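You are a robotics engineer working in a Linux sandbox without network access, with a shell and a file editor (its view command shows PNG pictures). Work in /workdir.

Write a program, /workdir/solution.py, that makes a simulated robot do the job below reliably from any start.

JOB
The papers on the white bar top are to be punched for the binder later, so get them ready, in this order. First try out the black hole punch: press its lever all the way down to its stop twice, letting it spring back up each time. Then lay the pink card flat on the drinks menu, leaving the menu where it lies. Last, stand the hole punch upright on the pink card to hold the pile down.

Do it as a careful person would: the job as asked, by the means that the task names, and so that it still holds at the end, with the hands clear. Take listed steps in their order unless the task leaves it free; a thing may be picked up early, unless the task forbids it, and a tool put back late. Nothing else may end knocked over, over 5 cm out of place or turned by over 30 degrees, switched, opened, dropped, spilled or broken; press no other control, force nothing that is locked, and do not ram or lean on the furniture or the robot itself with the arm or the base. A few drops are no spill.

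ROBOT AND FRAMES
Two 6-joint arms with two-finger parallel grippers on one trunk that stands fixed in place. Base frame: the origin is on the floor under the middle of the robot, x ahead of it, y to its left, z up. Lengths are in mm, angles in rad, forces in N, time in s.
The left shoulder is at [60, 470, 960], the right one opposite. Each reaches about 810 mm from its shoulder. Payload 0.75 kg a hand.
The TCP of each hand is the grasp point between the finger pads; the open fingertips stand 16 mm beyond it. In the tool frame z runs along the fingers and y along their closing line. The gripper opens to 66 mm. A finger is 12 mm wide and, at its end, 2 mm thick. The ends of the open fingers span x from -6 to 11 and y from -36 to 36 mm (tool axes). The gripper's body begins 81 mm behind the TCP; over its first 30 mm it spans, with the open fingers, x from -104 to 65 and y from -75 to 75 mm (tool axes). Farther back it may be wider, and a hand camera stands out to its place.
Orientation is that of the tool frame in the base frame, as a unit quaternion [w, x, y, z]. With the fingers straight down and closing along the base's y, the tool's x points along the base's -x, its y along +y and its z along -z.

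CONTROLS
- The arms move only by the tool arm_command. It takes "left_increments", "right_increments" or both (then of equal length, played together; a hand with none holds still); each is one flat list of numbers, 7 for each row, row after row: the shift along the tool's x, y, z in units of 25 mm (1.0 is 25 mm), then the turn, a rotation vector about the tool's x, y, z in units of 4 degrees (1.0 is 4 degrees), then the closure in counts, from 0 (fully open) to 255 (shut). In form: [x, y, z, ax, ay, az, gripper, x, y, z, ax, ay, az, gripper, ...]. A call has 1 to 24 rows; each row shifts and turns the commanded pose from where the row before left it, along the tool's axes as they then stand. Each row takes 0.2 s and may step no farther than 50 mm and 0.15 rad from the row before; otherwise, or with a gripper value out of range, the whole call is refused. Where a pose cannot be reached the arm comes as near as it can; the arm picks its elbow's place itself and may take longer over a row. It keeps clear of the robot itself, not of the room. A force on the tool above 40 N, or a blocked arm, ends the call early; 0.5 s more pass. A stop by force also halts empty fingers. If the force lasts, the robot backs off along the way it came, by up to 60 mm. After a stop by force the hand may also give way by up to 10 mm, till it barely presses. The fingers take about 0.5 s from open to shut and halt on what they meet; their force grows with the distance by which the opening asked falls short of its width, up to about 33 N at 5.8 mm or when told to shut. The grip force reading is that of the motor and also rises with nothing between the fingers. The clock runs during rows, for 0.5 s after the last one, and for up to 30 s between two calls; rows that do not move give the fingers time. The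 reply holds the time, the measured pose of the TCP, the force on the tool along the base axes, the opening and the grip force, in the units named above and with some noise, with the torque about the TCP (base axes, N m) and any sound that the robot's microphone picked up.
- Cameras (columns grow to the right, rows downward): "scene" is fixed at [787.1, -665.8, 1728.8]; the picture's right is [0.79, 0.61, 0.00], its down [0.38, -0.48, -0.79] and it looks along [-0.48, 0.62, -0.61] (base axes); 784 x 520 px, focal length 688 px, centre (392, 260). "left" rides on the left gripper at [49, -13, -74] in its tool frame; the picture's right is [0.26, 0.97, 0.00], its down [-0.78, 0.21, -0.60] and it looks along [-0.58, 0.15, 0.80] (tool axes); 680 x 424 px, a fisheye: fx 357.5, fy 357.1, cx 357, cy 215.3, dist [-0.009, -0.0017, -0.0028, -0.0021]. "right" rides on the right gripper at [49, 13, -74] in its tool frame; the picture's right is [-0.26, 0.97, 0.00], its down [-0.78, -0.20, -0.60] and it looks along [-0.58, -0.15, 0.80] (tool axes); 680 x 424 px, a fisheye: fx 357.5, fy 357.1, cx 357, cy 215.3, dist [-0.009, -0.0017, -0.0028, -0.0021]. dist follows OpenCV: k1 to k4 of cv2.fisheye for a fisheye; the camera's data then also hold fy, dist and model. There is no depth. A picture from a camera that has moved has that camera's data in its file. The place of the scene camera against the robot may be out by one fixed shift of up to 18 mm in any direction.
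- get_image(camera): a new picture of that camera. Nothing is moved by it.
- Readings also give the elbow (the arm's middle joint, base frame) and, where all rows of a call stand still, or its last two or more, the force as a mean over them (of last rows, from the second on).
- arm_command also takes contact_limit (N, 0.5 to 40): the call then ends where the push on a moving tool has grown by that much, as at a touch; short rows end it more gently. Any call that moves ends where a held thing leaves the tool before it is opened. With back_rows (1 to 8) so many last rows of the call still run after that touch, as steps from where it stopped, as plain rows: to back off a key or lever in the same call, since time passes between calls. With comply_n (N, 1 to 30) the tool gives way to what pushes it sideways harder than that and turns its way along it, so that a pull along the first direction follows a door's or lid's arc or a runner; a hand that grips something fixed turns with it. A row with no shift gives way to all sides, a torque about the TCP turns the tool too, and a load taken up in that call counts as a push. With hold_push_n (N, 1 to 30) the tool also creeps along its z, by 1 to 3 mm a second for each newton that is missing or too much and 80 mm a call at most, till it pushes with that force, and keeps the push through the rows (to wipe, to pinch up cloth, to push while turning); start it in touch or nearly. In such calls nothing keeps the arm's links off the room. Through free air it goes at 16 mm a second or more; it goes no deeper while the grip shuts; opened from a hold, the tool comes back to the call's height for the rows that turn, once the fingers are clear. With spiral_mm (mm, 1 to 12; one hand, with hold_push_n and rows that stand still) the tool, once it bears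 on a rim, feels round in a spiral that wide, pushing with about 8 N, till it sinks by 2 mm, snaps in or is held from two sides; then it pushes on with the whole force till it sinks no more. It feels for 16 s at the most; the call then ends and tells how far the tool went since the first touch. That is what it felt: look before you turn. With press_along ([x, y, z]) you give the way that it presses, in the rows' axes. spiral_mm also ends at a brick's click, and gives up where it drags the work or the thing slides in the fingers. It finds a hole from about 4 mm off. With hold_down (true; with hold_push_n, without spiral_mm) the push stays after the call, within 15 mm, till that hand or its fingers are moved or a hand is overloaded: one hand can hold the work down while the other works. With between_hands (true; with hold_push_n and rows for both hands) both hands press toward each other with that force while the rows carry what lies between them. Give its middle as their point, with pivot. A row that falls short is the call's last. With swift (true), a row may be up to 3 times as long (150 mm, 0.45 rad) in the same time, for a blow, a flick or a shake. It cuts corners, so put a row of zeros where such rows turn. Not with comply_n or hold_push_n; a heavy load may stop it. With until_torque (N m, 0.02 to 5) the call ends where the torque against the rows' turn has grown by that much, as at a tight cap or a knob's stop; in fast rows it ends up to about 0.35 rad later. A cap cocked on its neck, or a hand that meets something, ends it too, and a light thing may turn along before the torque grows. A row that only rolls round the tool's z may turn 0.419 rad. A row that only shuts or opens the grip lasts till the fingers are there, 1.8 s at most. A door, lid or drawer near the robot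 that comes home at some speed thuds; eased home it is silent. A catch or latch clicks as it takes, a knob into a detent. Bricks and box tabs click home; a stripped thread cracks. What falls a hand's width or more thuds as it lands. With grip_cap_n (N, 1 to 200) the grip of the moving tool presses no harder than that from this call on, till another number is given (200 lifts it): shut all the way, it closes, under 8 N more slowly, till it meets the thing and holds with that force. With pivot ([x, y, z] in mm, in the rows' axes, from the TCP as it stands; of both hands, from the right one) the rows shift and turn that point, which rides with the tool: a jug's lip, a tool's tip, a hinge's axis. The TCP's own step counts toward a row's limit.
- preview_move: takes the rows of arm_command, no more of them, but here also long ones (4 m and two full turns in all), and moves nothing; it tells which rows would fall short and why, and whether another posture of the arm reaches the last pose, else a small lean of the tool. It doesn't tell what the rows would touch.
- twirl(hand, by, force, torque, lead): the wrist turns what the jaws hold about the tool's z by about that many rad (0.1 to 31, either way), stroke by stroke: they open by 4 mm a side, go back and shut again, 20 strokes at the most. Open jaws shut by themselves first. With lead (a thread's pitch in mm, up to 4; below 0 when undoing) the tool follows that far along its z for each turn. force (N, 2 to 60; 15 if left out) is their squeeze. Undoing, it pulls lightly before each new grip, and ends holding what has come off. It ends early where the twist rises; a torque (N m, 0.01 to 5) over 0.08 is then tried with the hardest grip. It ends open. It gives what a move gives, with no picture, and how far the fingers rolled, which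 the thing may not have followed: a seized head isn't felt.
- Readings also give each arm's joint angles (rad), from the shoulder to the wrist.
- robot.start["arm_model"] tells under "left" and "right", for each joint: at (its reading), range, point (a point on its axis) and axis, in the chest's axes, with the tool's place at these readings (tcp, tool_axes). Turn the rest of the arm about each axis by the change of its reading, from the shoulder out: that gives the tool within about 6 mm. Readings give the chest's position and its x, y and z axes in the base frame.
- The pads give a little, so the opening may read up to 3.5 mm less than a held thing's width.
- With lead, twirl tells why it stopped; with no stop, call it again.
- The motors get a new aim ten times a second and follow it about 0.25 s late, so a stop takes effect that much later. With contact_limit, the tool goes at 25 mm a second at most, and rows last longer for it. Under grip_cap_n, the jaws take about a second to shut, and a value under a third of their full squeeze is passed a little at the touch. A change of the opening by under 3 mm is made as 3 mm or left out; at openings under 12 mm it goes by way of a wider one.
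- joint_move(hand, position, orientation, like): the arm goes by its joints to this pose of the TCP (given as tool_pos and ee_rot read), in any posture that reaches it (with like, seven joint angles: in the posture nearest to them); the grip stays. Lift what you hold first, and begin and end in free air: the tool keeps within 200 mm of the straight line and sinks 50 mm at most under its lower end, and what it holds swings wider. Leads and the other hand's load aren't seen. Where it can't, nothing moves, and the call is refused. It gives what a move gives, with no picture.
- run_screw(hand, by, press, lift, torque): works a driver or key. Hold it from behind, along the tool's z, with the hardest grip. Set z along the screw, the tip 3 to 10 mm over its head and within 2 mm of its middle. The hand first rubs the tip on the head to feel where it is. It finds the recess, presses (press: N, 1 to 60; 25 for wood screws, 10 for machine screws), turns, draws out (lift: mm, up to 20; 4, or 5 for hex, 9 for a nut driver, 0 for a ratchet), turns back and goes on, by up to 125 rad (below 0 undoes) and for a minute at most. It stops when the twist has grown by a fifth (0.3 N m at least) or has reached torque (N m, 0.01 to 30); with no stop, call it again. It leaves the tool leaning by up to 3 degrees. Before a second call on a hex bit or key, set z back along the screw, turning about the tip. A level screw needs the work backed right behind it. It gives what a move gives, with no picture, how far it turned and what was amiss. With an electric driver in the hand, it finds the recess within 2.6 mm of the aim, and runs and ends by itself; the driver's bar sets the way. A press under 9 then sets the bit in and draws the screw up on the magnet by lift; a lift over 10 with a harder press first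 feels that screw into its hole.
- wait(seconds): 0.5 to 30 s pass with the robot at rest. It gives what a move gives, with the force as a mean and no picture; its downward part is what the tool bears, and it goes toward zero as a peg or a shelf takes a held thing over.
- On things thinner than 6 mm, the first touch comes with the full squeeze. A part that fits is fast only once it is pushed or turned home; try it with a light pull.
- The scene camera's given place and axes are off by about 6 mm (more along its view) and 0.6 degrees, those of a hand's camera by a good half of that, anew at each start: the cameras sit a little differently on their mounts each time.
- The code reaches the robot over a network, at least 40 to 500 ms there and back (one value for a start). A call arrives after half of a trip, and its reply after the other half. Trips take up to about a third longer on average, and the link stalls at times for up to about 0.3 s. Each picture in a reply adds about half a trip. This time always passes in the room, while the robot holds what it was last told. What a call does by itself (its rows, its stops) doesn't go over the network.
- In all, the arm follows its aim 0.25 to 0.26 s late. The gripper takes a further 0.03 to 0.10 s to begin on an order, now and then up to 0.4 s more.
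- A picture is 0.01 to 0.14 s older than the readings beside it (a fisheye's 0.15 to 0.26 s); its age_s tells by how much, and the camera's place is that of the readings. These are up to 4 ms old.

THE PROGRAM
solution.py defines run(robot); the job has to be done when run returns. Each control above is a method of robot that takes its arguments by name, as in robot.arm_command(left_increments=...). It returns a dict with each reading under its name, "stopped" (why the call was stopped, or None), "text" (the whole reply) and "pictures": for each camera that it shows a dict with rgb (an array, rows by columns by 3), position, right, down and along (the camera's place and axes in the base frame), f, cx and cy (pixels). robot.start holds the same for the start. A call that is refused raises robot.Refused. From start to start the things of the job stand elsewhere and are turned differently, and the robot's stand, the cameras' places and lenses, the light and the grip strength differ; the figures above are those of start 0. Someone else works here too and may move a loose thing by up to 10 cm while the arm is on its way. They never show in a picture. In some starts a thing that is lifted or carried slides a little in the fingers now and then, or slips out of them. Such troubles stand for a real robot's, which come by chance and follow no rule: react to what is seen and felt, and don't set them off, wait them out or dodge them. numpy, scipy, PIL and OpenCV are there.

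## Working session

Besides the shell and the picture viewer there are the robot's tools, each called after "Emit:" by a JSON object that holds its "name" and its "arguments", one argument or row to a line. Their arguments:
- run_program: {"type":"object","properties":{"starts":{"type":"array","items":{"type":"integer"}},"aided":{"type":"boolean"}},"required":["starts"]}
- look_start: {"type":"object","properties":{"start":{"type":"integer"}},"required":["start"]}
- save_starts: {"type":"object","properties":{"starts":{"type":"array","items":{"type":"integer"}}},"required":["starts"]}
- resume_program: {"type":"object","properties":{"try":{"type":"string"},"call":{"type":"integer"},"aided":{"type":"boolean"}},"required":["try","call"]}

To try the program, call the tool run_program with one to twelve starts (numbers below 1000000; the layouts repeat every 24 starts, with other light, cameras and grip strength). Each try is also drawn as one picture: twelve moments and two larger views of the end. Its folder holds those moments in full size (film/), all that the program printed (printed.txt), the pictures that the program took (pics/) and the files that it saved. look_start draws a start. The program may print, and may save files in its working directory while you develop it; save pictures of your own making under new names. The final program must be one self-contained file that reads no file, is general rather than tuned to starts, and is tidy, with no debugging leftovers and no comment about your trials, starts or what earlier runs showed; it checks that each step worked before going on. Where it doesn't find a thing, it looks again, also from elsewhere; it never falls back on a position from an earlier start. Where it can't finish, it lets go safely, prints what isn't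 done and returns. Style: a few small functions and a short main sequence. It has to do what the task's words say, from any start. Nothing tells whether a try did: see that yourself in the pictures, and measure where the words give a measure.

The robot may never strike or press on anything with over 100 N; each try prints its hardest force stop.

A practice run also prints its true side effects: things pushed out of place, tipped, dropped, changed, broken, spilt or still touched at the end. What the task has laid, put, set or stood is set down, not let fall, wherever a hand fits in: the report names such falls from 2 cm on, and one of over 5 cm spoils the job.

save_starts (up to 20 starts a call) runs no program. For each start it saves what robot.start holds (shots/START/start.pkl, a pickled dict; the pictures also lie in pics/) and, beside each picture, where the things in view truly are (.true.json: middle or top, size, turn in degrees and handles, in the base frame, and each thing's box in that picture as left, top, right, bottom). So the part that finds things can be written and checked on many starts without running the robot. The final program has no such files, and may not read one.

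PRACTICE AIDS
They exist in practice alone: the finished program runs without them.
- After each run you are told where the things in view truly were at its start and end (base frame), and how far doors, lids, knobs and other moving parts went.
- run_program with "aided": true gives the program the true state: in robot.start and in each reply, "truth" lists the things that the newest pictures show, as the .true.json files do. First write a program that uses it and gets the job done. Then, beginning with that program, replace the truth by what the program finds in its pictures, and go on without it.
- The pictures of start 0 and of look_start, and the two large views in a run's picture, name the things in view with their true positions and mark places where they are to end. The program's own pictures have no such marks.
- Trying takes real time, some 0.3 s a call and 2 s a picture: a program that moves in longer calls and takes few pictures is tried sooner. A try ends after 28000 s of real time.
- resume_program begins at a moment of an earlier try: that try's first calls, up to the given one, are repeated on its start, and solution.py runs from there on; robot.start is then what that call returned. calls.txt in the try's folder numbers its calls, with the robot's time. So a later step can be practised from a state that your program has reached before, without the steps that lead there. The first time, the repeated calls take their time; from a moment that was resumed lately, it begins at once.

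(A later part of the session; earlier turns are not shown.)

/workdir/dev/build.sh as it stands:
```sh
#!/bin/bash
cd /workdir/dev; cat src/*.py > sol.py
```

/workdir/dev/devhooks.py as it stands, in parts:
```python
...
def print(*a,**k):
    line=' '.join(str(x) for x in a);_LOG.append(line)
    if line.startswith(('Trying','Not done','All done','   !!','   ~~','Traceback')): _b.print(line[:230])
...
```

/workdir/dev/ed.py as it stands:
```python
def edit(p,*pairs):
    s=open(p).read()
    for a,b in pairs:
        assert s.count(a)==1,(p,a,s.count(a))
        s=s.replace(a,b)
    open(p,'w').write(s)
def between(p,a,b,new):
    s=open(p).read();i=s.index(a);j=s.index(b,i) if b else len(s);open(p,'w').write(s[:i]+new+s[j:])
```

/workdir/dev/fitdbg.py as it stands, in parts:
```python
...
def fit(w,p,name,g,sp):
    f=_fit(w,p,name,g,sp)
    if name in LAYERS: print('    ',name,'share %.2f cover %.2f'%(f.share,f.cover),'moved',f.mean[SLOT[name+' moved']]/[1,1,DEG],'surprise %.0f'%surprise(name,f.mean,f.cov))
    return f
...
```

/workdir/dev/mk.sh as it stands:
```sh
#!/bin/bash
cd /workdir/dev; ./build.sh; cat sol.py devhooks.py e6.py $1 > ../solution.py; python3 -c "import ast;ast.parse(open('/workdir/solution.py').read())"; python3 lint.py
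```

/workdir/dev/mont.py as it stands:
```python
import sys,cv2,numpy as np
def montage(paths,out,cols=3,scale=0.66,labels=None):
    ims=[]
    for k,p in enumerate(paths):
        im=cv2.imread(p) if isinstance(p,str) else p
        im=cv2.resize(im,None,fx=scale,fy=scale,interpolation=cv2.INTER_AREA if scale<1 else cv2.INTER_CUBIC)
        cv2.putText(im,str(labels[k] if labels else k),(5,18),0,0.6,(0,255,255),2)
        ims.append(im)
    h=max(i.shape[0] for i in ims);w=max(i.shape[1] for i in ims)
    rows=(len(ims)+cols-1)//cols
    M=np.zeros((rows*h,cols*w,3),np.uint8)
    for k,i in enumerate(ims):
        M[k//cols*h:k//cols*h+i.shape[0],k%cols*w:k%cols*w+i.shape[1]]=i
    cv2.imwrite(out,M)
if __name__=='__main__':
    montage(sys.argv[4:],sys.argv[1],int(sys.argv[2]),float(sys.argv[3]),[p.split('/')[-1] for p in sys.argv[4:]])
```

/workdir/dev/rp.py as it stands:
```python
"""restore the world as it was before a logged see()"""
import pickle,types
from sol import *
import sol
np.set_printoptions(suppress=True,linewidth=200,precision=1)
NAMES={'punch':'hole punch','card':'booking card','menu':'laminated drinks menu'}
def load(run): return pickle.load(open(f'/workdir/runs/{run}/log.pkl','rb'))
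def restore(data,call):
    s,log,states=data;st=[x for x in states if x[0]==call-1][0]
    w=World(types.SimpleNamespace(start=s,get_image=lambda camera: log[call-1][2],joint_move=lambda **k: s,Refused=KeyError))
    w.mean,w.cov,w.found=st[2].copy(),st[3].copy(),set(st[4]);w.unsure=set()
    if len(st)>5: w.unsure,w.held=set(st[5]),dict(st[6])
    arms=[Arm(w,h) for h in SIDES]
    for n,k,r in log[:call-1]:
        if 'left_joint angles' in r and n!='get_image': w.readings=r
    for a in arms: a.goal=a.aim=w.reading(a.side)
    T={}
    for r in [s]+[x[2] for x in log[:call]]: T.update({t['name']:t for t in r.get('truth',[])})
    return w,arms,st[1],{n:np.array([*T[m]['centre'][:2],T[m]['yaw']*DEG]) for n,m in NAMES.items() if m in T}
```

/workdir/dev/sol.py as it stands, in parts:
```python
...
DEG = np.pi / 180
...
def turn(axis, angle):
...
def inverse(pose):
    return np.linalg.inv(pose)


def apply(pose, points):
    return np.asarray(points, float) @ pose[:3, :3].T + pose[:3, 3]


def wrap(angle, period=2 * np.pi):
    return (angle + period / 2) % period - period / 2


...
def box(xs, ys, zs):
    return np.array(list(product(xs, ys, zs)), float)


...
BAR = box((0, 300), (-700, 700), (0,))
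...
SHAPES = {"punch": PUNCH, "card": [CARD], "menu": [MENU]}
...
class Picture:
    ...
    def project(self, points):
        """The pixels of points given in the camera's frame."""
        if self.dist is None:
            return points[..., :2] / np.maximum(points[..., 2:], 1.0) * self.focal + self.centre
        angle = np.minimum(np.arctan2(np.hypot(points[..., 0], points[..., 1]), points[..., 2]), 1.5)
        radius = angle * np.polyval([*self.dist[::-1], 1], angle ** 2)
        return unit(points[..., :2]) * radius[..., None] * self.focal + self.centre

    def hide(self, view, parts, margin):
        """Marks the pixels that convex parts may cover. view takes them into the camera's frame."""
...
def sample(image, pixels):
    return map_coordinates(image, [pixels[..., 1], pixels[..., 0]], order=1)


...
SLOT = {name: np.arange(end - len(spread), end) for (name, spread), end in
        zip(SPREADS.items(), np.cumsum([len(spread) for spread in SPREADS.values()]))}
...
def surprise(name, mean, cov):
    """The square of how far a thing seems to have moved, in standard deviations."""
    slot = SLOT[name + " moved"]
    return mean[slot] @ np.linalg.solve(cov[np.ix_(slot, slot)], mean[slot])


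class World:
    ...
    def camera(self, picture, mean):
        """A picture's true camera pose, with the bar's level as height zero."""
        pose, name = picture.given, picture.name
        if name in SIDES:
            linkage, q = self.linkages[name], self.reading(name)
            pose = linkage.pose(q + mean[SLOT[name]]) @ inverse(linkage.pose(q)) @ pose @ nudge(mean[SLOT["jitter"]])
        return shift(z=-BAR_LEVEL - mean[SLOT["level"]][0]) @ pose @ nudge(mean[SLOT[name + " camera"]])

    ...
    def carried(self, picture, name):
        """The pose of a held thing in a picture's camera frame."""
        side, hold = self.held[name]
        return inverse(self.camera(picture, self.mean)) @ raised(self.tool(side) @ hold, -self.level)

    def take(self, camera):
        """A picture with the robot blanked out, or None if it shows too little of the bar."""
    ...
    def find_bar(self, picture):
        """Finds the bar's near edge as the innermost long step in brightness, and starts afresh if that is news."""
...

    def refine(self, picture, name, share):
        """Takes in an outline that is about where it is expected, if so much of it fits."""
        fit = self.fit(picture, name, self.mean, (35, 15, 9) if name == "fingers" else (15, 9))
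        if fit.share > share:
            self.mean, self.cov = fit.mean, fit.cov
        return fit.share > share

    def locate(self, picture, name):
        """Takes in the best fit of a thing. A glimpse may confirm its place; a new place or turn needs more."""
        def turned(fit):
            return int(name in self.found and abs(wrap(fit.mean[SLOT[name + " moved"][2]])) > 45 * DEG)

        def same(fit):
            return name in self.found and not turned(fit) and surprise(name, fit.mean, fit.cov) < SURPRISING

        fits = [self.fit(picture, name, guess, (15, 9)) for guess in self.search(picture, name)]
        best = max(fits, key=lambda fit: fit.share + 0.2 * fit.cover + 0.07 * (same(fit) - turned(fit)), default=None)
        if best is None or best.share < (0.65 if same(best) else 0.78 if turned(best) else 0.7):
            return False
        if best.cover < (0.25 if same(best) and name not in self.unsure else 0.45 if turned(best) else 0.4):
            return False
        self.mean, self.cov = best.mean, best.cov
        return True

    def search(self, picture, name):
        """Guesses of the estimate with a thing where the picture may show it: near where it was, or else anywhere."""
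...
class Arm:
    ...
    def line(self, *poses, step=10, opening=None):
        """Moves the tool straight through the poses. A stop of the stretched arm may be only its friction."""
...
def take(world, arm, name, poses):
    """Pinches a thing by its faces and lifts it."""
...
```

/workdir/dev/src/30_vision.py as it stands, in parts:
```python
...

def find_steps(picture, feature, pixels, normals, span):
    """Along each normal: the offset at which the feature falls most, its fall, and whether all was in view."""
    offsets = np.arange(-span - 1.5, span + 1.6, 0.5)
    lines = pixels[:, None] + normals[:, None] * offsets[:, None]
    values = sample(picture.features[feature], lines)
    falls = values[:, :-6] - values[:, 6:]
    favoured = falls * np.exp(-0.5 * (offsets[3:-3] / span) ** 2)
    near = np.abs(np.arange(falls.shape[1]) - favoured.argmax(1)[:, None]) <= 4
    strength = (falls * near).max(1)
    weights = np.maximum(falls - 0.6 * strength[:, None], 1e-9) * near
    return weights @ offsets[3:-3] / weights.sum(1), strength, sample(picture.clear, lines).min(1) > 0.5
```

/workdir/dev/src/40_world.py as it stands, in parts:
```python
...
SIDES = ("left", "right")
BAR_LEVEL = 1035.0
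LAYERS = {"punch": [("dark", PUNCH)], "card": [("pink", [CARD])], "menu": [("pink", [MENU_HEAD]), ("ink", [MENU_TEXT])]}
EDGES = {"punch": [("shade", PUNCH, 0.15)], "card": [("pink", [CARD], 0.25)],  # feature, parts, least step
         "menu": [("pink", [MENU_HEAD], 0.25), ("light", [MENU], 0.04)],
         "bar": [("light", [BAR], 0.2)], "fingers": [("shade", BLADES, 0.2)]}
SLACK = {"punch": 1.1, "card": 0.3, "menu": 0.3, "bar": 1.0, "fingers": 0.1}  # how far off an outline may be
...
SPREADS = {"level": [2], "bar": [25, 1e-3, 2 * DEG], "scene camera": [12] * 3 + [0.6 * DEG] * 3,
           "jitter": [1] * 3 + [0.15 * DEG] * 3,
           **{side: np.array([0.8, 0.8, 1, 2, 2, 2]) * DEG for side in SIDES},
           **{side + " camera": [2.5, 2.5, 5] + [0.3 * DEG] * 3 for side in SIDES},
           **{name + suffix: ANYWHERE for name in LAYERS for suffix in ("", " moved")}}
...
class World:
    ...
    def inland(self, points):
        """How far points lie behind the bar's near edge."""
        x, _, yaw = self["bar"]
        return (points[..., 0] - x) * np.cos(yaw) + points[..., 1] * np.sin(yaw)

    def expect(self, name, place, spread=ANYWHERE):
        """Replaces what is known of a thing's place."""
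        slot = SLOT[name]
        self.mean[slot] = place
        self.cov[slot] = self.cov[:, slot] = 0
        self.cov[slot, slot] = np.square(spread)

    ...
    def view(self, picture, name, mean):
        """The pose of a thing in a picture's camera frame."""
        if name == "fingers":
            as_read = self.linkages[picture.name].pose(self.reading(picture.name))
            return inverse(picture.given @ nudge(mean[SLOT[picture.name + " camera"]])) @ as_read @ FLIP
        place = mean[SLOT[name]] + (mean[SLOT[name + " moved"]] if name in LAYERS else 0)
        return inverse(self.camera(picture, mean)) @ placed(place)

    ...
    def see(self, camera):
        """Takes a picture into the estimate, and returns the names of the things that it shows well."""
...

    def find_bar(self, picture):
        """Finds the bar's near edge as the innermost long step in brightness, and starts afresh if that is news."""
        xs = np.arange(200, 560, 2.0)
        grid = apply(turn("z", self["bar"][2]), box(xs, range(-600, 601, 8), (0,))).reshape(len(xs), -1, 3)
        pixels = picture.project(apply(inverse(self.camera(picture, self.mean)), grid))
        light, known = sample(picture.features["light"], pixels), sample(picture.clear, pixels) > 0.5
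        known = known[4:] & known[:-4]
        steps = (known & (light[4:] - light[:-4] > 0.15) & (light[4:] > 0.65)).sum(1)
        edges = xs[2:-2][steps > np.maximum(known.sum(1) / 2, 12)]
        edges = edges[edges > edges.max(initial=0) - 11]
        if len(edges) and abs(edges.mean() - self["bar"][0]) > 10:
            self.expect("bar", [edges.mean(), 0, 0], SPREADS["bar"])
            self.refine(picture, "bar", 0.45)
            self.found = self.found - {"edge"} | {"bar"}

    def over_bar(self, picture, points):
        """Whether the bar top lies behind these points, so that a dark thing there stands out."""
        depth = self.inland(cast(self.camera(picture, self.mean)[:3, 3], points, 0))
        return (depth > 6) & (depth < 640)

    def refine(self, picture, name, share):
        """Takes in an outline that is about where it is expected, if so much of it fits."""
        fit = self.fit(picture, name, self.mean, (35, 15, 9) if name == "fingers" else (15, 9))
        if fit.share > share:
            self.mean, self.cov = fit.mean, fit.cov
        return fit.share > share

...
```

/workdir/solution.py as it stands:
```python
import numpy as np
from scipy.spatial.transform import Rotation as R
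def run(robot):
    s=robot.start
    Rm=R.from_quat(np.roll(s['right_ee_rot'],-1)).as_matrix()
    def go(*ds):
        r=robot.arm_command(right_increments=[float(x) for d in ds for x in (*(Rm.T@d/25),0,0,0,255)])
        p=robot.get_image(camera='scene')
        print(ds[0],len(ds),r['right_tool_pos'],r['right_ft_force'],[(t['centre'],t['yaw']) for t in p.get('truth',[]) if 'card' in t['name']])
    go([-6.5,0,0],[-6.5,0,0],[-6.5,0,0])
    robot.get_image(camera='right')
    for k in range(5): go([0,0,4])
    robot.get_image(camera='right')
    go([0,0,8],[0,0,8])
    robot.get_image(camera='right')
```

```bash
cd /workdir/dev; cat > evalsum.py <<'E'
import pickle,numpy as np
np.set_printoptions(suppress=True,linewidth=200,precision=1)
D=pickle.load(open('/tmp/ev0.pkl','rb'))+pickle.load(open('/tmp/ev1.pkl','rb'))
for kind in ('scene','hand'):
    S=[x for x in D if (x[2]=='scene')==(kind=='scene')]
    print(kind,len(S))
    for n in ('punch','card','menu','edge'):
        print('  ',n,'old',sum(n[0] in x[3] for x in S),'new',sum(n in x[4] for x in S),'lost',sum(n[0] in x[3] and n not in x[4] for x in S))
    for n in ('punch','card'):
        for tag,i,cond in (('new',5,lambda x:n in x[4]),('old',6,lambda x:n[0] in x[3])):
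            e=np.array([x[i][n]-x[i]['menu']*[1,1,0] for x in S if cond(x)]);r=np.hypot(e[:,0],e[:,1])
            print('  ',n,tag,'pos',np.percentile(r,(50,90,99,100)),'yaw',np.percentile(abs(e[:,2]),(50,90,99,100)))
print('differences')
for x in D:
    for n in ('punch','card','menu'):
        if n in x[4] and (np.hypot(*(x[5][n]-x[6][n])[:2])>4 or abs(x[5][n][2]-x[6][n][2])>3): print(x[0],x[1],x[2],n,'old',x[3],x[6][n],'new',x[5][n])
print('bar resets',[(x[0],x[1],round(x[7]),round(x[8]-x[5]['menu'][0])) for x in D if abs(x[7]-x[8])>5 and x[1]>3][:20])
print('first bar',np.array(sorted(x[8]-x[5]['menu'][0] for x in D if x[1]==3)))
E
python3 evalsum.py
```

```text
scene 780
   punch old 707 new 707 lost 1
   card old 656 new 655 lost 1
   menu old 735 new 735 lost 0
   edge old 543 new 551 lost 1
   punch new pos [ 2.6  4.6  6.8 17.2] yaw [0.5 1.3 2.  2.3]
   punch old pos [  2.6   4.7  17.1 350.7] yaw [ 0.5  1.4  2.3 52.1]
   card new pos [ 1.3  3.1  5.5 11.9] yaw [0.3 1.1 1.6 1.7]
   card old pos [  1.4  26.4 270.1 348.5] yaw [ 0.3  1.1 29.  64.6]
hand 1144
   punch old 329 new 333 lost 1
   card old 439 new 439 lost 0
   menu old 498 new 499 lost 0
   edge old 143 new 142 lost 1
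   punch new pos [ 2.7  5.2 18.6 46.4] yaw [  0.5   1.6   3.  179.2]
   punch old pos [ 2.7  5.2 18.5 46.4] yaw [0.5 1.5 2.7 3.6]
   card new pos [  1.4   3.4   5.5 129.7] yaw [ 0.4  1.   1.6 57.4]
   card old pos [  1.4   3.4   5.5 129.7] yaw [ 0.4  1.   1.6 57.4]
differences
023_start116 85 scene card old cmp [-54.    0.6   0.1] new [7.3 1.  0.1]
023_start116 98 scene card old cmp [-9.9  0.8  0.8] new [8.3 0.9 0.8]
021_start59 69 scene card old cmp [-86.   -0.8  -0.2] new [-2.2 -1.9 -0.2]
021_start59 79 scene card old cmp [-22.5  -1.3  -0.3] new [-1.6 -1.6 -0.3]
021_start57 75 scene card old cemp [-66.1   4.3  -0.6] new [ 1.3  4.2 -0.6]
021_start55 85 scene card old cemp [-90.6   2.   -0.6] new [-4.8  1.5 -0.6]
021_start55 97 scene card old cemp [-25.    2.4  -0.7] new [-3.8  2.3 -0.7]
021_start53 76 scene card old cemp [-64.9   0.   -0. ] new [-8.9 -0.3 -0. ]
021_start53 87 scene card old cemp [-29.    0.   -0.7] new [-8.5 -0.1 -0.7]
021_start51 86 scene card old cemp [-94.3   6.3   1.3] new [-2.2  7.2  1.3]
021_start51 96 scene card old cemp [-34.4   5.4   0.9] new [-1.7  5.8  0.9]
021_start49 76 scene card old cemp [-70.9   2.4   1.6] new [1.2 3.4 1.6]
021_start49 88 scene card old cemp [-23.1   1.9   0.6] new [0.9 2.3 0.6]
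019_start43 71 scene card old cemp [-37.    2.    1.1] new [-4.3  2.5  1.1]
019_start43 82 scene card old cemp [180.5 260.8  46.2] new [-5.   1.2  0.2]
019_start34 79 scene card old cemp [-144.4    0.4   -0.3] new [-0.7 -1.1 -0.3]
019_start34 90 scene card old cemp [-28.1  -0.5  -0.9] new [-0.7 -0.8 -0.9]
019_start34 102 scene card old cemp [216.2 214.8  29. ] new [-1.2 -0.4 -0.3]
019_start32 94 scene card old cmp [ 67.9 269.3  64.6] new [0.4 1.9 0. ]
019_start32 116 scene punch old cmp [  36.2 -241.7  -10.6] new [-0.2  1.2  0.1]
019_start30 79 scene card old cemp [-29.4   1.6   0.1] new [0.8 1.7 0.1]
019_start30 89 scene card old cemp [-20.3   1.5  -0.5] new [ 0.9  1.6 -0.5]
019_start30 103 scene card old cemp [137.5 207.3  28.9] new [-0.2  1.2  0.2]
019_start30 125 scene card old cemp [24.8 36.4  0.1] new [0.  0.7 0.1]
019_start30 141 scene punch old cemp [  37.9 -215.3  -34.7] new [ 0.5 -1.7 -0.1]
018_start36 69 scene card old cemp [-43.6   5.6   0.1] new [-12.7   5.6   0.1]
018_start36 80 scene card old cemp [-20.6   5.3  -0. ] new [-13.1   5.3  -0. ]
018_start36 93 scene card old cemp [ 84.2 196.8  17.1] new [-13.1   5.2   0.1]
018_start36 114 scene card old cemp [31.4 96.6  0.2] new [-13.1   5.6   0.2]
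018_start36 128 scene punch old cemp [ -57.1 -324.7  -33.7] new [-14.    3.6   1.4]
018_start28 71 scene card old cemp [-30.9   0.   -0.3] new [-0.5  0.1 -0.3]
018_start28 81 scene card old cemp [-8.  -0.5 -0.1] new [-0.8 -0.4 -0.1]
018_start28 94 scene card old cemp [143.9 163.9  18. ] new [-1.5 -0.4 -0.2]
018_start28 115 scene card old cemp [39.9 58.   0.9] new [-1.1  0.5  0.9]
018_start28 128 scene punch old cemp [ -85.4 -340.1   -5.9] new [-3.4 -1.   0.3]
018_start24 83 scene card old cemp [-90.1   3.1   0.7] new [2.1 4.2 0.7]
018_start24 93 scene card old cemp [-20.2   2.5   0.7] new [2.6 2.9 0.7]
018_start24 103 scene card old cemp [-3.3  2.4  0.5] new [2.8 2.5 0.5]
018_start24 114 scene card old cemp [175.2 189.9  33.1] new [3.  2.3 0.3]
018_start24 134 scene card old cemp [ 94.8 105.    0.6] new [1.1 2.3 0.6]
018_start24 149 scene punch old cemp [  -2.8 -219.5  -20.4] new [-3.6  2.4  0.5]
017_start37 79 scene card old cep [-84.8  -6.   -0.1] new [-4.1  1.2 -0.1]
017_start37 93 scene card old cep [-83.3  -8.4   0.1] new [-2.9  1.5  0.1]
017_start37 105 scene card old cemp [-84.3   1.9  -0.6] new [-3.3  2.1 -0.6]
017_start37 117 scene card old cemp [-51.4   2.1   0.4] new [-2.   2.4  0.4]
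017_start26 72 scene card old cmp [-77.7  -2.5   1.1] new [3.3 0.5 1.1]
017_start26 82 scene card old cmp [-44.   -1.7   0.7] new [ 2.6 -0.1  0.7]
017_start26 92 scene card old cmp [-31.2  -1.7   0.7] new [ 2.  -0.5  0.7]
015_start45 69 scene card old cemp [-95.    6.3   0.3] new [1.2 6.8 0.3]
015_start45 78 scene card old cemp [-23.3   6.    0.3] new [1.5 6.2 0.3]
023_start113 72 scene card old cemp [-248.    -0.8   -0.2] new [-0.4 -1.5 -0.2]
023_start113 84 scene card old cemp [-35.4  -3.1   0.3] new [-0.7 -3.2  0.3]
023_start113 99 scene card old cemp [-6.  -2.9  0.2] new [ 0.3 -2.9  0.2]
021_start58 89 scene card old cemp [-145.1   -1.5   -0.1] new [-0.4 -3.1 -0.1]
021_start58 101 scene card old cemp [-26.   -2.3   0.1] new [-1.  -2.6  0.1]
021_start56 67 scene card old cmp [-52.8   2.9  -0.2] new [ 2.6  2.9 -0.2]
021_start56 77 scene card old cmp [-14.9   2.2  -0. ] new [ 2.1  2.2 -0. ]
021_start52 70 scene card old cemp [-32.6   0.3  -0.2] new [-1.2  0.4 -0.2]
021_start50 80 scene card old cemp [-92.4  -2.2   0.7] new [ 1.3 -1.8  0.7]
021_start48 3 scene menu old cemp [  6.5 -18.1   0.6] new [-142.    -5.4 -179.3]
021_start48 78 scene card old cemp [-90.1   1.5   0.5] new [1.8 2.  0.5]
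021_start48 88 scene card old cemp [-21.7  -0.    0.8] new [2.4 0.2 0.8]
021_start48 98 scene card old cemp [-4.8  0.5  0.5] new [1.7 0.6 0.5]
019_start38 72 scene card old cemp [-146.2    3.7    0.9] new [-2.1  4.6  0.9]
019_start38 84 scene card old cemp [-35.3   2.6   1. ] new [-0.6  3.   1. ]
019_start38 96 scene card old cemp [145.  319.2  18. ] new [-1.5  2.3  1.1]
019_start38 161 scene card old cemp [-50.6   2.7   0.5] new [-1.6  3.2  0.5]
019_start38 171 scene card old cemp [-25.7   2.3   1.3] new [-1.6  2.5  1.3]
019_start38 182 scene card old cemp [-7.4  2.2  1.3] new [-1.1  2.3  1.3]
019_start38 244 left menu old p [-3.6  4.9  0.9] new [-12.4   1.9   0.4]
019_start33 78 scene card old cemp [-66.6   5.7  -0.3] new [ 1.9  5.3 -0.3]
019_start33 89 scene card old cemp [-22.9   5.2   0.2] new [2.  5.2 0.2]
019_start33 105 scene card old cemp [145.7 234.3  15. ] new [1.3 5.  0.2]
019_start33 127 scene card old cemp [ 65.6 102.9   0. ] new [1.5 3.1 0. ]
019_start31 87 scene card old cemp [-90.3   2.7  -0.3] new [-4.9  2.  -0.3]
019_start31 98 scene card old cemp [-29.4   2.   -0.5] new [-5.1  1.8 -0.5]
019_start31 111 scene card old cemp [ 68.3 177.5 -17.7] new [-4.5  2.4 -0.2]
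019_start25 3 scene punch old cmp [-8.8 13.6  0. ] new [-4.6 12.7 -0. ]
019_start25 100 scene card old cmp [165.4 230.7  34.3] new [1.7 2.  0.7]
019_start25 121 scene card old cmp [49.7 61.8  1.3] new [0.8 5.9 1.3]
018_start29 74 scene card old cemp [-65.9  -0.7   0.2] new [-8.8 -1.   0.2]
018_start29 85 scene card old cemp [-23.6  -0.1   0.4] new [-8.1 -0.2  0.4]
018_start29 97 scene card old cemp [ 64.  296.3  44.9] new [-8.3 -0.2 -0.6]
018_start29 118 scene card old cemp [ 18.2 111.3  -0.4] new [-7.2 -0.6 -0.4]
018_start29 142 scene punch old cemp [ -86.2 -307.4  -52.1] new [-5.1 -5.2 -0.8]
018_start27 69 scene card old cmp [-127.2    3.     1.2] new [-2.2  7.   1.2]
018_start27 79 scene card old cmp [-37.8   4.3   0.9] new [-0.9  5.6  0.9]
018_start27 91 scene card old cmp [-7.7  5.4  0.6] new [-1.4  5.6  0.6]
018_start27 105 scene card old cmp [116.4 247.1  47.1] new [-0.7  5.4  0.4]
018_start27 171 scene card old cmp [-30.    5.3   0.7] new [-2.3  6.1  0.7]
018_start27 206 scene punch old cmp [ -57.1 -265.1  -39.1] new [-10.5   5.6   1.2]
018_start27 239 right punch old cm [  -4.1 -230.1  -29.1] new [-9.5  0.5 -0.6]
017_start41 78 scene card old cemp [-246.     0.     0.8] new [ 1.2 -1.1  0.8]
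017_start41 93 scene card old cemp [-48.7  -2.    0.7] new [ 1.9 -2.2  0.7]
017_start41 103 scene card old cemp [-22.   -2.8   0.2] new [ 1.  -2.9  0.2]
017_start35 3 scene card old cmp [ 6.1 31.5  1.3] new [10.8 32.5  1.4]
017_start35 3 scene menu old cmp [ 4.7 28.7  0.2] new [ 8.9 29.6  0.3]
017_start35 67 scene card old cmp [-84.   -0.7   0.3] new [-3.  -1.2  0.3]
017_start35 77 scene card old cmp [-42.5  -0.8   0.2] new [-3.9 -1.   0.2]
015_start46 42 left punch old m [-46.8  45.2  11.9] new [-1.5 -1.7 -0.9]
015_start46 63 scene card old cemp [-172.2   -0.6   -0.2] new [-6.2 -2.8 -0.2]
015_start46 76 scene card old cemp [-40.7  -1.2  -0.5] new [-6.3 -1.7 -0.5]
015_start44 80 scene card old cmp [-21.5  -0.    0.1] new [7.2 0.1 0.1]
015_start44 91 scene card old cmp [-8.9  0.7  0.3] new [7.7 0.8 0.3]
015_start44 128 left punch old e [-0.5 75.9 21.1] new [   5.3   -0.1 -179.2]
015_start44 129 scene punch old cm [-0.5 75.9 21.1] new [ 6.7 -2.1 -0.4]
bar resets [('023_start116', 23, -18, -32), ('023_start116', 34, -27, -12), ('023_start116', 37, -27, -13), ('023_start116', 52, -27, -13), ('023_start116', 56, -27, -13), ('023_start116', 59, -27, -13), ('023_start116', 74, -27, -13), ('023_start116', 81, -27, -7), ('023_start116', 85, -27, -10), ('023_start116', 94, -26, -8), ('023_start116', 98, -26, -9), ('023_start116', 107, -26, -8), ('023_start116', 110, -26, -1), ('023_start116', 115, -26, -8), ('023_start116', 128, -25, -13), ('023_start116', 132, -25, -13), ('023_start116', 136, -25, -22), ('021_start59', 8, 1, 1), ('021_start57', 16, -1, 0), ('021_start53', 5, 10, 1)]
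first bar [-189.5   -9.8   -5.    -4.8   -3.1   -1.6   -1.5   -1.3   -1.1   -0.9   -0.2   -0.2   -0.1   -0.    -0.     0.4    0.4    0.4    0.5    0.5    0.5    0.7    0.7    0.9    0.9    1.2    1.2    1.3
    1.3    1.3    1.4    1.4    1.7    1.9    2.1    2.2]
```

```bash
cd /workdir/dev; export OMP_NUM_THREADS=1; cat > an28.py <<'E'
import sys
from rp import *
from mont import montage
ims=[];lab=[]
for a in sys.argv[1:]:
    run,call=a.split(':');call=int(call)
    d=load(run);w,arms,cam,T=restore(d,call);pic=w.take(cam)
    xs = np.arange(200, 560, 2.0)
    grid = box(xs, range(-600, 601, 8), (0,)).reshape(len(xs), -1, 3)
    pixels = pic.project(apply(inverse(w.camera(pic, w.mean)), grid))
    light, known = sample(pic.features["light"], pixels), sample(pic.clear, pixels) > 0.5
    k = known[4:] & known[:-4]
    st=(k & (light[4:] - light[:-4] > 0.15) & (light[4:] > 0.65)).sum(1)
    i=st.argmax();print(a,[(int(xs[j+2]),int(st[j]),int(k[j].sum())) for j in range(max(i-8,0),i+9,2)])
    im=np.clip(light*180,0,255).astype(np.uint8);im=cv2.cvtColor(im,cv2.COLOR_GRAY2BGR);im[~known]=(80,0,0);im=cv2.resize(im[:110],(900,330),interpolation=cv2.INTER_NEAREST)
    w.find_bar(pic);print('  after find',w['bar']/[1,1,DEG]);f=w.fit(pic,'bar',w.mean,(15,9));print('  refit',f.share,f.cover,f.mean[SLOT['bar']]/[1,1,DEG])
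    ims.append(im);lab.append(a)
montage(ims,'/tmp/m.png',2,1.0,lab)
E
python3 an28.py 021_start48:3 023_start116:3 023_start116:52 023_start116:136; python3 fitdbg.py 2>&1 | tail -1; head -20 fitdbg.py
```

```text
021_start48:3 [(322, 0, 151), (326, 7, 151), (330, 33, 151), (334, 59, 151), (338, 66, 151), (342, 64, 151), (346, 64, 151), (350, 38, 151), (354, 8, 151)]
  after find [0. 0. 0.]
  refit 0.20345027987953718 124.0 [-9.8 -0.   0.2]
023_start116:3 [(314, 49, 147), (318, 55, 147), (322, 43, 146), (326, 93, 146), (330, 97, 146), (334, 63, 146), (338, 9, 145), (342, 7, 145), (346, 9, 145)]
  after find [321.7   0.   -1.2]
  refit 0.5058990788444863 181.0 [321.7   0.   -1.2]
023_start116:52 [(322, 42, 116), (326, 62, 115), (330, 32, 113), (334, 62, 113), (338, 95, 112), (342, 48, 110), (346, 9, 109), (350, 8, 109), (354, 6, 108)]
  after find [324.5   0.    0.3]
  refit 0.7437334238431149 131.0 [324.4  -0.    0.3]
023_start116:136 [(320, 18, 24), (324, 17, 24), (328, 0, 24), (332, 0, 23), (336, 23, 23), (340, 23, 23), (344, 0, 22), (348, 0, 22), (352, 0, 22)]
  after find [338.4  -0.    0.2]
  refit 0.999721206397549 27.0 [338.4  -0.    0.2]
IndexError: list index out of range
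import sys
from rp import *
run=sys.argv[1];data=load(run)
_fit=World.fit
def fit(w,p,name,g,sp):
    f=_fit(w,p,name,g,sp)
    if name in LAYERS: print('    ',name,'share %.2f cover %.2f'%(f.share,f.cover),'moved',f.mean[SLOT[name+' moved']]/[1,1,DEG],'surprise %.0f'%surprise(name,f.mean,f.cov))
    return f
World.fit=fit
for c in map(int,sys.argv[2:]):
    w,arms,cam,T=restore(data,c);print(c,cam,'unsure',w.unsure);print('  ->',w.see(cam))
```

View /tmp/m.png

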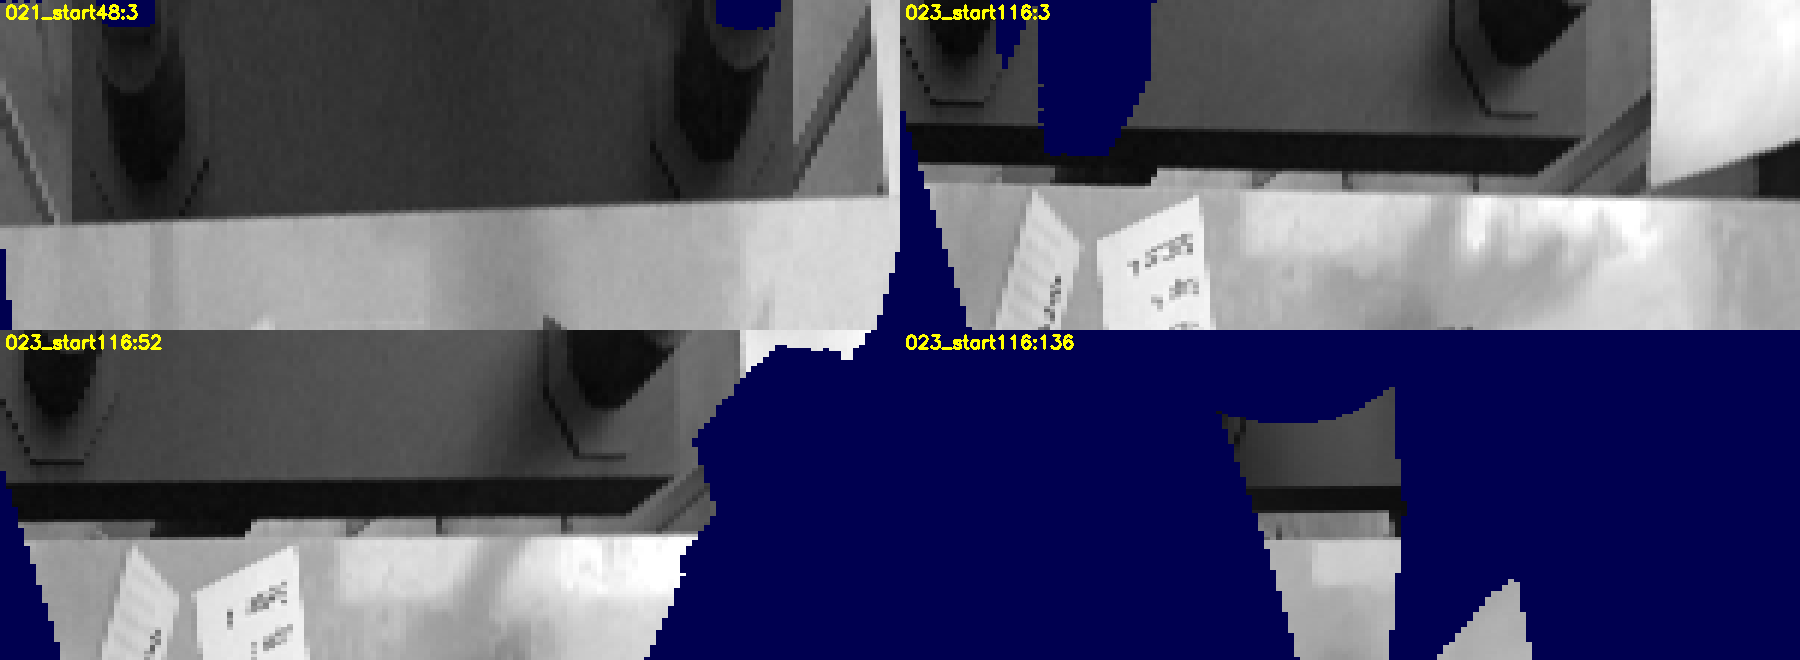

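```bash
cd /workdir/dev; export OMP_NUM_THREADS=1; python3 - <<'E'
from ed import edit,between
between('src/40_world.py','    def find_bar','    def over_bar','''    def find_bar(self, picture):
        """Finds the bar's near edge as the innermost long step in brightness, and starts afresh if that is news."""
        back, lines = inverse(self.camera(picture, self.mean)), []
        for yaw in np.arange(-3, 3.1, 0.5) * DEG:
            grid = apply(turn("z", yaw), EDGE_GRID)
            pixels = picture.project(apply(back, grid))
            light, known = sample(picture.features["light"], pixels), sample(picture.clear, pixels) > 0.5
            known = known[4:] & known[:-4]
            steps = known & (light[4:] - light[:-4] > 0.15) & (light[4:] > 0.65)
            lines += [(*grid[row + 2][steps[row]].mean(0)[:2], yaw, steps[row].sum())
                      for row in np.flatnonzero(steps.sum(1) > np.maximum(known.sum(1) / 2, 30))]
        if lines:
            lines = np.array([line for line in lines if line[0] > max(lines)[0] - 10])
            x, y, yaw = np.average(lines[:, :3], axis=0, weights=lines[:, 3] ** 4)
            if abs(self.inland(np.array([x, y]))) > 8:
                self.expect("bar", [x + y * np.tan(yaw), 0, yaw], SPREADS["bar"])
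                self.refine(picture, "bar", 0.45)
                self.found = self.found - {"edge"} | {"bar"}

''')
edit('src/40_world.py',
('''BAR_LEVEL = 1035.0
''','''BAR_LEVEL = 1035.0
EDGE_GRID = box(range(200, 560, 2), range(-600, 601, 8), (0,)).reshape(180, -1, 3)  # where the bar's edge is sought
'''),
('''"bar": [("light", [BAR], 0.2)]''','''"bar": [("light", [BAR], 0.12)]'''),
('''find_steps(picture, feature, pixels, normals, span)''','''find_steps(picture, feature, pixels, normals, span, 0.25 if name == "bar" else 9)'''),
('''(35, 15, 9) if name == "fingers" else (15, 9))''','''(35, 15, 9) if name == "fingers" else (7,) if picture.name == "scene" else (15, 9))'''),
)
edit('src/30_vision.py',
('''def find_steps(picture, feature, pixels, normals, span):
    """Along each normal: the offset at which the feature falls most, its fall, and whether all was in view."""
''','''def find_steps(picture, feature, pixels, normals, span, most):
    """Along each normal: the offset at which the feature falls most, its fall, and whether all was in view.

    Once the feature has fallen by most, further steps do not count.
    """
'''),
('''    falls = values[:, :-6] - values[:, 6:]
''','''    values = np.maximum(values, values[:, :1] - most)
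    falls = values[:, :-6] - values[:, 6:]
'''))
E
./build.sh; cat > evalbar.py <<'E'
"""replays whole surveys, and then the bar's part of each later picture"""
import sys,glob,os
from rp import *
runs=[os.path.basename(d) for d in sorted(glob.glob('/workdir/runs/01[5-9]_*')+glob.glob('/workdir/runs/0[2-9]*')) if os.path.exists(d+'/log.pkl')]
seen=set();R=[]
for r in runs[::-1]:
    s=int(r.split('start')[1])
    if s not in seen and not r.startswith('020'): seen.add(s);R.append(r)
for run in R[int(sys.argv[1])::2]:
    d=load(run);s=int(run.split('start')[1]);edge=381.5 if s%24 in (18,21) else 331.5
    end=[int(l.split()[-1]) for l in open(f'/workdir/runs/{run}/trace.txt') if l.startswith('== press')][0]+6
    state=None;o=[]
    for k,st in enumerate(d[2][:-1]):
        call=st[0]+1
        if call>end: break
        w,arms,cam,T=restore(d,call)
        if state: w.mean,w.cov,w.found,w.unsure=state
        r=w.see(cam);state=w.mean,w.cov,w.found,w.unsure
        e=lambda: (w['bar'][0]-np.tan(w['bar'][2])*w['card'][1])-edge-(w['card']-T['card'])[0]
        if k==0: o.append(f'first {e():.1f}')
        if 'edge' in r: o.append(cam[0])
    print(run[4:],*o,f'end {e():.1f} yaw {w["bar"][2]/DEG:.1f}','menu',(w['menu']-T['menu'])[:2],'lev %.1f'%w.level,sorted(x[0] for x in w.found)==list('bcelmpr'),flush=True)
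E
(python3 evalbar.py 0 > /tmp/b0 & python3 evalbar.py 1 >/tmp/b1; wait); cat /tmp/b0 /tmp/b1 | sort; python3 fitdbg.py 015_start44 128 129
```

```text
start113 first 2.1 s l r r s end 0.1 yaw -0.1 menu [-1.2 -3. ] lev 1035.1 True
start116 first 0.5 s r r r s end 0.3 yaw 0.2 menu [ 6.  -0.4] lev 1037.9 True
start24 first 1.8 s r r r s end 1.3 yaw 0.5 menu [2.9 4. ] lev 1038.0 True
start25 first -1.4 l r end -0.7 yaw 0.8 menu [-0.6  5.4] lev 1036.8 True
start26 first 0.4 l r end 0.1 yaw 0.3 menu [ 1.  -0.1] lev 1039.6 True
start27 first 0.4 r end 0.4 yaw 0.8 menu [-4.1  5.9] lev 1038.2 True
start28 first 1.3 s l l r r s end 1.2 yaw -0.0 menu [-0.3 -0.9] lev 1036.6 True
start29 first 1.1 s l s end 0.8 yaw -0.4 menu [-7.5 -2.9] lev 1038.8 True
start30 first 1.9 s r r s s end 1.7 yaw -0.2 menu [ 2.  -0.1] lev 1039.3 True
start31 first 2.6 s l r r r s end 0.7 yaw -0.3 menu [-3.4  1.9] lev 1035.4 True
start32 first 0.6 s l end 0.7 yaw 0.1 menu [1.2 2. ] lev 1036.3 True
start33 first 1.7 s l l r s end 0.5 yaw -0.2 menu [3.6 5.4] lev 1039.0 True
start34 first 1.9 s r r s end 2.5 yaw -0.4 menu [ 2.  -0.2] lev 1039.6 True
start35 first 1.1 l l r r r end 1.1 yaw -0.4 menu [ 0.5 -3.7] lev 1036.3 True
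start36 first 2.7 s l l s end 1.2 yaw 0.3 menu [-10.5   6.6] lev 1037.3 True
start37 first 4.2 s l l r r s end 1.5 yaw -0.1 menu [-3.4 -0.5] lev 1038.1 True
start38 first 1.7 s l r r s s end 1.2 yaw 0.5 menu [-3.4  2.7] lev 1038.1 True
start41 first 2.6 s l r r l s end 0.3 yaw -0.3 menu [-0.1 -3.9] lev 1037.4 True
start42 first -0.3 l l r end 0.5 yaw 0.5 menu [-4.2  1.9] lev 1035.0 True
start43 first 2.7 s r s end 2.4 yaw 0.7 menu [-6.7  2.9] lev 1039.1 True
start44 first 0.5 l r r r end 1.1 yaw 0.3 menu [6.7 0.1] lev 1037.0 True
start45 first 1.7 s r r s end 1.3 yaw 0.5 menu [2.5 6.7] lev 1038.7 True
start46 first 2.7 s l r r r s end 2.3 yaw -0.8 menu [-1.8 -3.5] lev 1037.8 True
start47 first 1.4 s r s end 1.3 yaw 0.2 menu [-6.5  1.2] lev 1035.4 True
start48 first 2.0 s l r r s end 1.5 yaw 0.2 menu [2.9 1.3] lev 1039.3 True
start49 first 1.6 s l r end 1.3 yaw 0.6 menu [0.5 2.3] lev 1035.9 True
start50 first 1.8 s l r s end 1.2 yaw 0.3 menu [ 1.1 -0.7] lev 1039.3 True
start51 first 2.0 s l s end 1.6 yaw 0.4 menu [-1.5  5.8] lev 1038.1 True
start52 first 1.5 s l l r r s s end 0.5 yaw 0.1 menu [-1.3  0.5] lev 1036.0 True
start53 first 2.4 s l s s end 1.7 yaw -0.4 menu [-7.2 -1.7] lev 1039.2 True
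start54 first -1.0 l r end -0.1 yaw -0.2 menu [ 1.4 -1. ] lev 1039.1 True
start55 first 2.4 s l r r r s end 0.7 yaw -0.2 menu [-4.3  2. ] lev 1035.3 True
start56 first -2.4 l l end -1.7 yaw 0.2 menu [0.8 1.1] lev 1037.0 True
start57 first 2.5 s l l r s end 1.5 yaw -0.1 menu [1.3 2.2] lev 1039.8 True
start58 first 1.3 s r r s end 1.8 yaw -0.4 menu [ 2.6 -3.1] lev 1037.5 True
start59 first 0.4 l l r r end 0.5 yaw -0.5 menu [ 1.2 -5. ] lev 1038.4 True
128 left unsure {'punch'}
     punch share 0.47 cover 0.64 moved [  1.  -70.6  68.9] surprise 26
     punch share 0.35 cover 0.65 moved [  0.8 -70.5 -30.3] surprise 15
     punch share 0.17 cover 0.76 moved [ -8.9 -62.3  96. ] surprise 36
     punch share 0.79 cover 0.56 moved [  4.8 -75.9 157.3] surprise 84
     punch share 0.41 cover 0.59 moved [  -0.3  -70.4 -112. ] surprise 48
  -> {'edge', 'punch'}
129 scene unsure {'punch'}
     punch share 0.37 cover 0.57 moved [ -2.6 -91.5  52.3] surprise 29
     punch share 1.00 cover 0.43 moved [  7.3 -78.6 -21.1] surprise 17
     punch share 0.54 cover 0.44 moved [ 33.2 -90.3 139. ] surprise 77
     punch share 0.90 cover 0.42 moved [   9.6  -77.8 -124.2] surprise 58
     punch share 0.42 cover 0.56 moved [   4.4 -106.8   84. ] surprise 48
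     card share 1.00 cover 0.78 moved [ 0.5 -0.7 -0.1] surprise 1
     menu share 0.99 cover 1.80 moved [0.3 0.2 0.1] surprise 1
  -> {'punch', 'card', 'menu'}
```

```bash
cd /workdir/dev; export OMP_NUM_THREADS=1; cat > evalfit.py <<'E'
import sys,glob,os
from rp import *
out=[]
runs=[os.path.basename(d) for d in sorted(glob.glob('/workdir/runs/01[5-9]_*')+glob.glob('/workdir/runs/0[2-9]*')) if os.path.exists(d+'/log.pkl')]
seen=set();R=[]
for r in runs[::-1]:
    s=int(r.split('start')[1])
    if s not in seen and not r.startswith('020'): seen.add(s);R.append(r)
for run in R[int(sys.argv[1])::2]:
    d=load(run)
    for k,st in enumerate(d[2][:-1]):
        call=st[0]+1
        w,arms,cam,T=restore(d,call)
        if 'punch' in w.held or 'punch' not in T or 'bar' not in w.found: continue
        pic=w.take(cam)
        if pic is None: continue
        for n in w.held: pic.hide(w.carried(pic,n),SHAPES[n],10)
        F=[]
        for g in w.search(pic,'punch'):
            f=w.fit(pic,'punch',g,(15,9));p=f.mean[SLOT['punch']]+f.mean[SLOT['punch moved']]
            F.append((f.share,f.cover,np.hypot(*(p-T['punch'])[:2]),abs(wrap(p[2]-T['punch'][2]))/DEG,abs(wrap(f.mean[SLOT['punch moved']][2]))/DEG,surprise('punch',f.mean,f.cov)))
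        out.append((run,call,cam,'punch' in w.found,'punch' in w.unsure,np.array(F).reshape(-1,6)))
pickle.dump(out,open(f'/tmp/fit{sys.argv[1]}.pkl','wb'))
E
time (python3 evalfit.py 0 & python3 evalfit.py 1; wait); cat > an29.py <<'E'
import pickle,numpy as np
np.set_printoptions(suppress=True,linewidth=200,precision=2)
D=pickle.load(open('/tmp/fit0.pkl','rb'))+pickle.load(open('/tmp/fit1.pkl','rb'))
for kind in ('scene','hand'):
    S=[x for x in D if (x[2]=='scene')==(kind=='scene')]
    G=[];B=[];lone=[]
    for run,call,cam,found,unsure,F in S:
        good=(F[:,2]<30)&(F[:,3]<8);g=F[good&(F[:,1]>.45)];b=F[(F[:,3]>45)&(F[:,1]>.45)]
        if len(g): G.append(g[:,0].max())
        if len(b):
            i=b[:,0].argmax();B.append(b[i,0]);best=F[good,0].max(initial=0)
            if b[i,0]>.7 and b[i,0]>best-.03: lone.append((run[4:],call,'found' if found else 'NEW',b[i,:2],round(best,2)))
    print(kind,'true',len(G),np.percentile(G,(1,5,10,25,50,75)),'false',len(B),np.percentile(B,(50,90,95,99,100)))
    for l in lone: print('   ',*l)
E
python3 an29.py
```

```text
scene true 653 [0.78 0.83 0.87 0.91 0.94 0.96] false 509 [0.55 0.71 0.74 0.84 0.91]
hand true 273 [0.35 0.51 0.58 0.73 0.83 0.91] false 267 [0.4  0.63 0.7  0.8  0.84]
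    start57 48 found [0.76 0.59] 0.76
    start57 67 found [0.76 0.59] 0.76
    start44 128 found [0.79 0.56] 0.35
real	2m43.409s
user	5m8.059s
sys	0m1.661s
```

```bash
cd /workdir/dev; export OMP_NUM_THREADS=1; python3 - <<'E'
from ed import edit
edit('src/40_world.py',('0.78 if turned(best)','0.85 if turned(best)'))
E
./build.sh; python3 lint.py; grep -n '.\{121,\}' sol.py | cut -c1-60; diff final_v1.py sol.py | grep '^>' | cut -c1-130; python3 fitdbg.py 015_start44 128 | tail -1; python3 an27.py | grep -v guess
```

```text
unused globals []
unused attrs set()
492:        fit = self.fit(picture, name, self.mean, (35, 15
>         matt = cv2.morphologyEx(light, cv2.MORPH_OPEN, np.ones((5, 5), np.uint8))  # without thin highlights
>         self.features = {"pink": pink, "light": light, "shade": -np.minimum(matt, 1.1),
> def find_steps(picture, feature, pixels, normals, span, most):
>     """Along each normal: the offset at which the feature falls most, its fall, and whether all was in view.
> 
>     Once the feature has fallen by most, further steps do not count.
>     """
>     values = np.maximum(values, values[:, :1] - most)
> EDGE_GRID = box(range(200, 560, 2), range(-600, 601, 8), (0,)).reshape(180, -1, 3)  # where the bar's edge is sought
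>          "bar": [("light", [BAR], 0.12)], "fingers": [("shade", BLADES, 0.2)]}
>         if camera == "scene" or "bar" not in self.found:
>         """Finds the bar's near edge as the innermost long step in brightness, and starts afresh if that is news."""
>         back, lines = inverse(self.camera(picture, self.mean)), []
>         for yaw in np.arange(-3, 3.1, 0.5) * DEG:
>             grid = apply(turn("z", yaw), EDGE_GRID)
>             pixels = picture.project(apply(back, grid))
>             light, known = sample(picture.features["light"], pixels), sample(picture.clear, pixels) > 0.5
>             known = known[4:] & known[:-4]
>             steps = known & (light[4:] - light[:-4] > 0.15) & (light[4:] > 0.65)
>             lines += [(*grid[row + 2][steps[row]].mean(0)[:2], yaw, steps[row].sum())
>                       for row in np.flatnonzero(steps.sum(1) > np.maximum(known.sum(1) / 2, 30))]
>         if lines:
>             lines = np.array([line for line in lines if line[0] > max(lines)[0] - 10])
>             x, y, yaw = np.average(lines[:, :3], axis=0, weights=lines[:, 3] ** 4)
>             if abs(self.inland(np.array([x, y]))) > 8:
>                 self.expect("bar", [x + y * np.tan(yaw), 0, yaw], SPREADS["bar"])
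>                 self.refine(picture, "bar", 0.45)
>                 self.found = self.found - {"edge"} | {"bar"}
>         fit = self.fit(picture, name, self.mean, (35, 15, 9) if name == "fingers" else (7,) if picture.name == "scene" else (15,
>             return int(name in self.found and abs(wrap(fit.mean[SLOT[name + " moved"][2]])) > 45 * DEG)
>         best = max(fits, key=lambda fit: fit.share + 0.2 * fit.cover + 0.07 * (same(fit) - turned(fit)), default=None)
>         if best is None or best.share < (0.65 if same(best) else 0.85 if turned(best) else 0.7):
>             offsets, steps, clear = find_steps(picture, feature, pixels, normals, span, 0.25 if name == "bar" else 9)
>     It looks at each of the two, and plans anew if anything has been moved meanwhile; if that recurs, in other ways.
>     def close_in():
>         arm.line(updated()[1])
>         arm.settle(2)
> 
>     for rank in (1, 1, 1, 2, 4, 6):
>         arm, poses = first(reversed(list(islice(planner(world, arms), rank))), f"get at the {name}")
>             close_in()
>             glance(world, arm)
>             if unmoved():  # the hand only hid too much from close by
>                 close_in()
>                 return arm, updated()
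  -> {'edge'}
158 s/185_left.png ['punch'] [500.1 158.9  11.1] [499. -36.  14.] [509.1 -32.4 -91.6]
159 /186_scene.png ['card', 'edge', 'menu', 'punch'] [501.1 157.   10.9] [497.5 -35.7  14.2] [509.2 -32.5 -91.6]
161 s/188_left.png [] [501.1 157.   10.9] [497.5 -35.7  14.2] [509.2 -32.5 -91.6]
162 /189_scene.png ['card', 'edge', 'menu', 'punch'] [501.4 156.9  10.9] [497.5 -35.7  14.2] [509.3 -32.6 -91.6]
```

```bash
cd /workdir/dev; export OMP_NUM_THREADS=1; python3 - <<'E'
from ed import edit
edit('src/40_world.py',
('''    def refine(self, picture, name, share):
''','''    def refine(self, picture, name, share):
'''),
('''        fit = self.fit(picture, name, self.mean, (35, 15, 9) if name == "fingers" else (7,) if picture.name == "scene" else (15, 9))
''','''        spans = (35, 15, 9) if name == "fingers" else (7,) if picture.name == "scene" else (15, 9)
        fit = self.fit(picture, name, self.mean, spans)
'''),
('''            offsets, steps, clear = find_steps(picture, feature, pixels, normals, span, 0.25 if name == "bar" else 9)
''','''            most = 0.25 if name == "bar" else np.inf  # the floor beyond the bar may end in a stronger step
            offsets, steps, clear = find_steps(picture, feature, pixels, normals, span, most)
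'''))
E
./build.sh; python3 lint.py; grep -c '.\{121,\}' sol.py; cat > an30.py <<'E'
import sys,glob,os,time
from rp import *
runs=[os.path.basename(d) for d in sorted(glob.glob('/workdir/runs/01[5-9]_*')+glob.glob('/workdir/runs/0[2-9]*')) if os.path.exists(d+'/log.pkl')]
n=0;bad=[];t=0
for run in runs[int(sys.argv[1])::2]:
    d=load(run)
    for k,st in enumerate(d[2][1:]):
        if st[1]!='scene' or 'edge' not in st[4]: continue
        w,arms,cam,T=restore(d,st[0]+1);pic=w.take(cam)
        if pic is None: continue
        b=w['bar'].copy();t0=time.process_time();w.find_bar(pic);t+=time.process_time()-t0;n+=1
        if 'edge' not in w.found: bad.append((run,st[0]+1,round(b[0]),round(w['bar'][0]-np.tan(w['bar'][2])*w['card'][1]-(w['menu']-T['menu'])[0],1)))
from collections import defaultdict
G=defaultdict(list)
for r,c,a,b in bad: G[r].append((c,a,float(b)))
print(n,'pictures; s each',round(t/n,2))
for r in G: print(r,len(G[r]),'was',G[r][0][1],'now',min(x[2] for x in G[r]),max(x[2] for x in G[r]),[x[0] for x in G[r]][:4])
E
(python3 an30.py 0 & python3 an30.py 1; wait)
```

```text
unused globals []
unused attrs set()
0
567 pictures; s each 0.05
015_start27 11 was 295 now 331.5 335.4 [27, 39, 43, 58]
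023_start116 22 was 305 now 332.6 333.9 [34, 37, 52, 56]
617 pictures; s each 0.05
018_start27 40 was 295 now 331.5 335.7 [27, 30, 42, 45]
```

```bash
cd /workdir/dev; ./mk.sh; df -h /workdir | tail -1
```

```text
unused globals []
unused attrs set()
/dev/vda        252G  9.1G   73G  12% /
```

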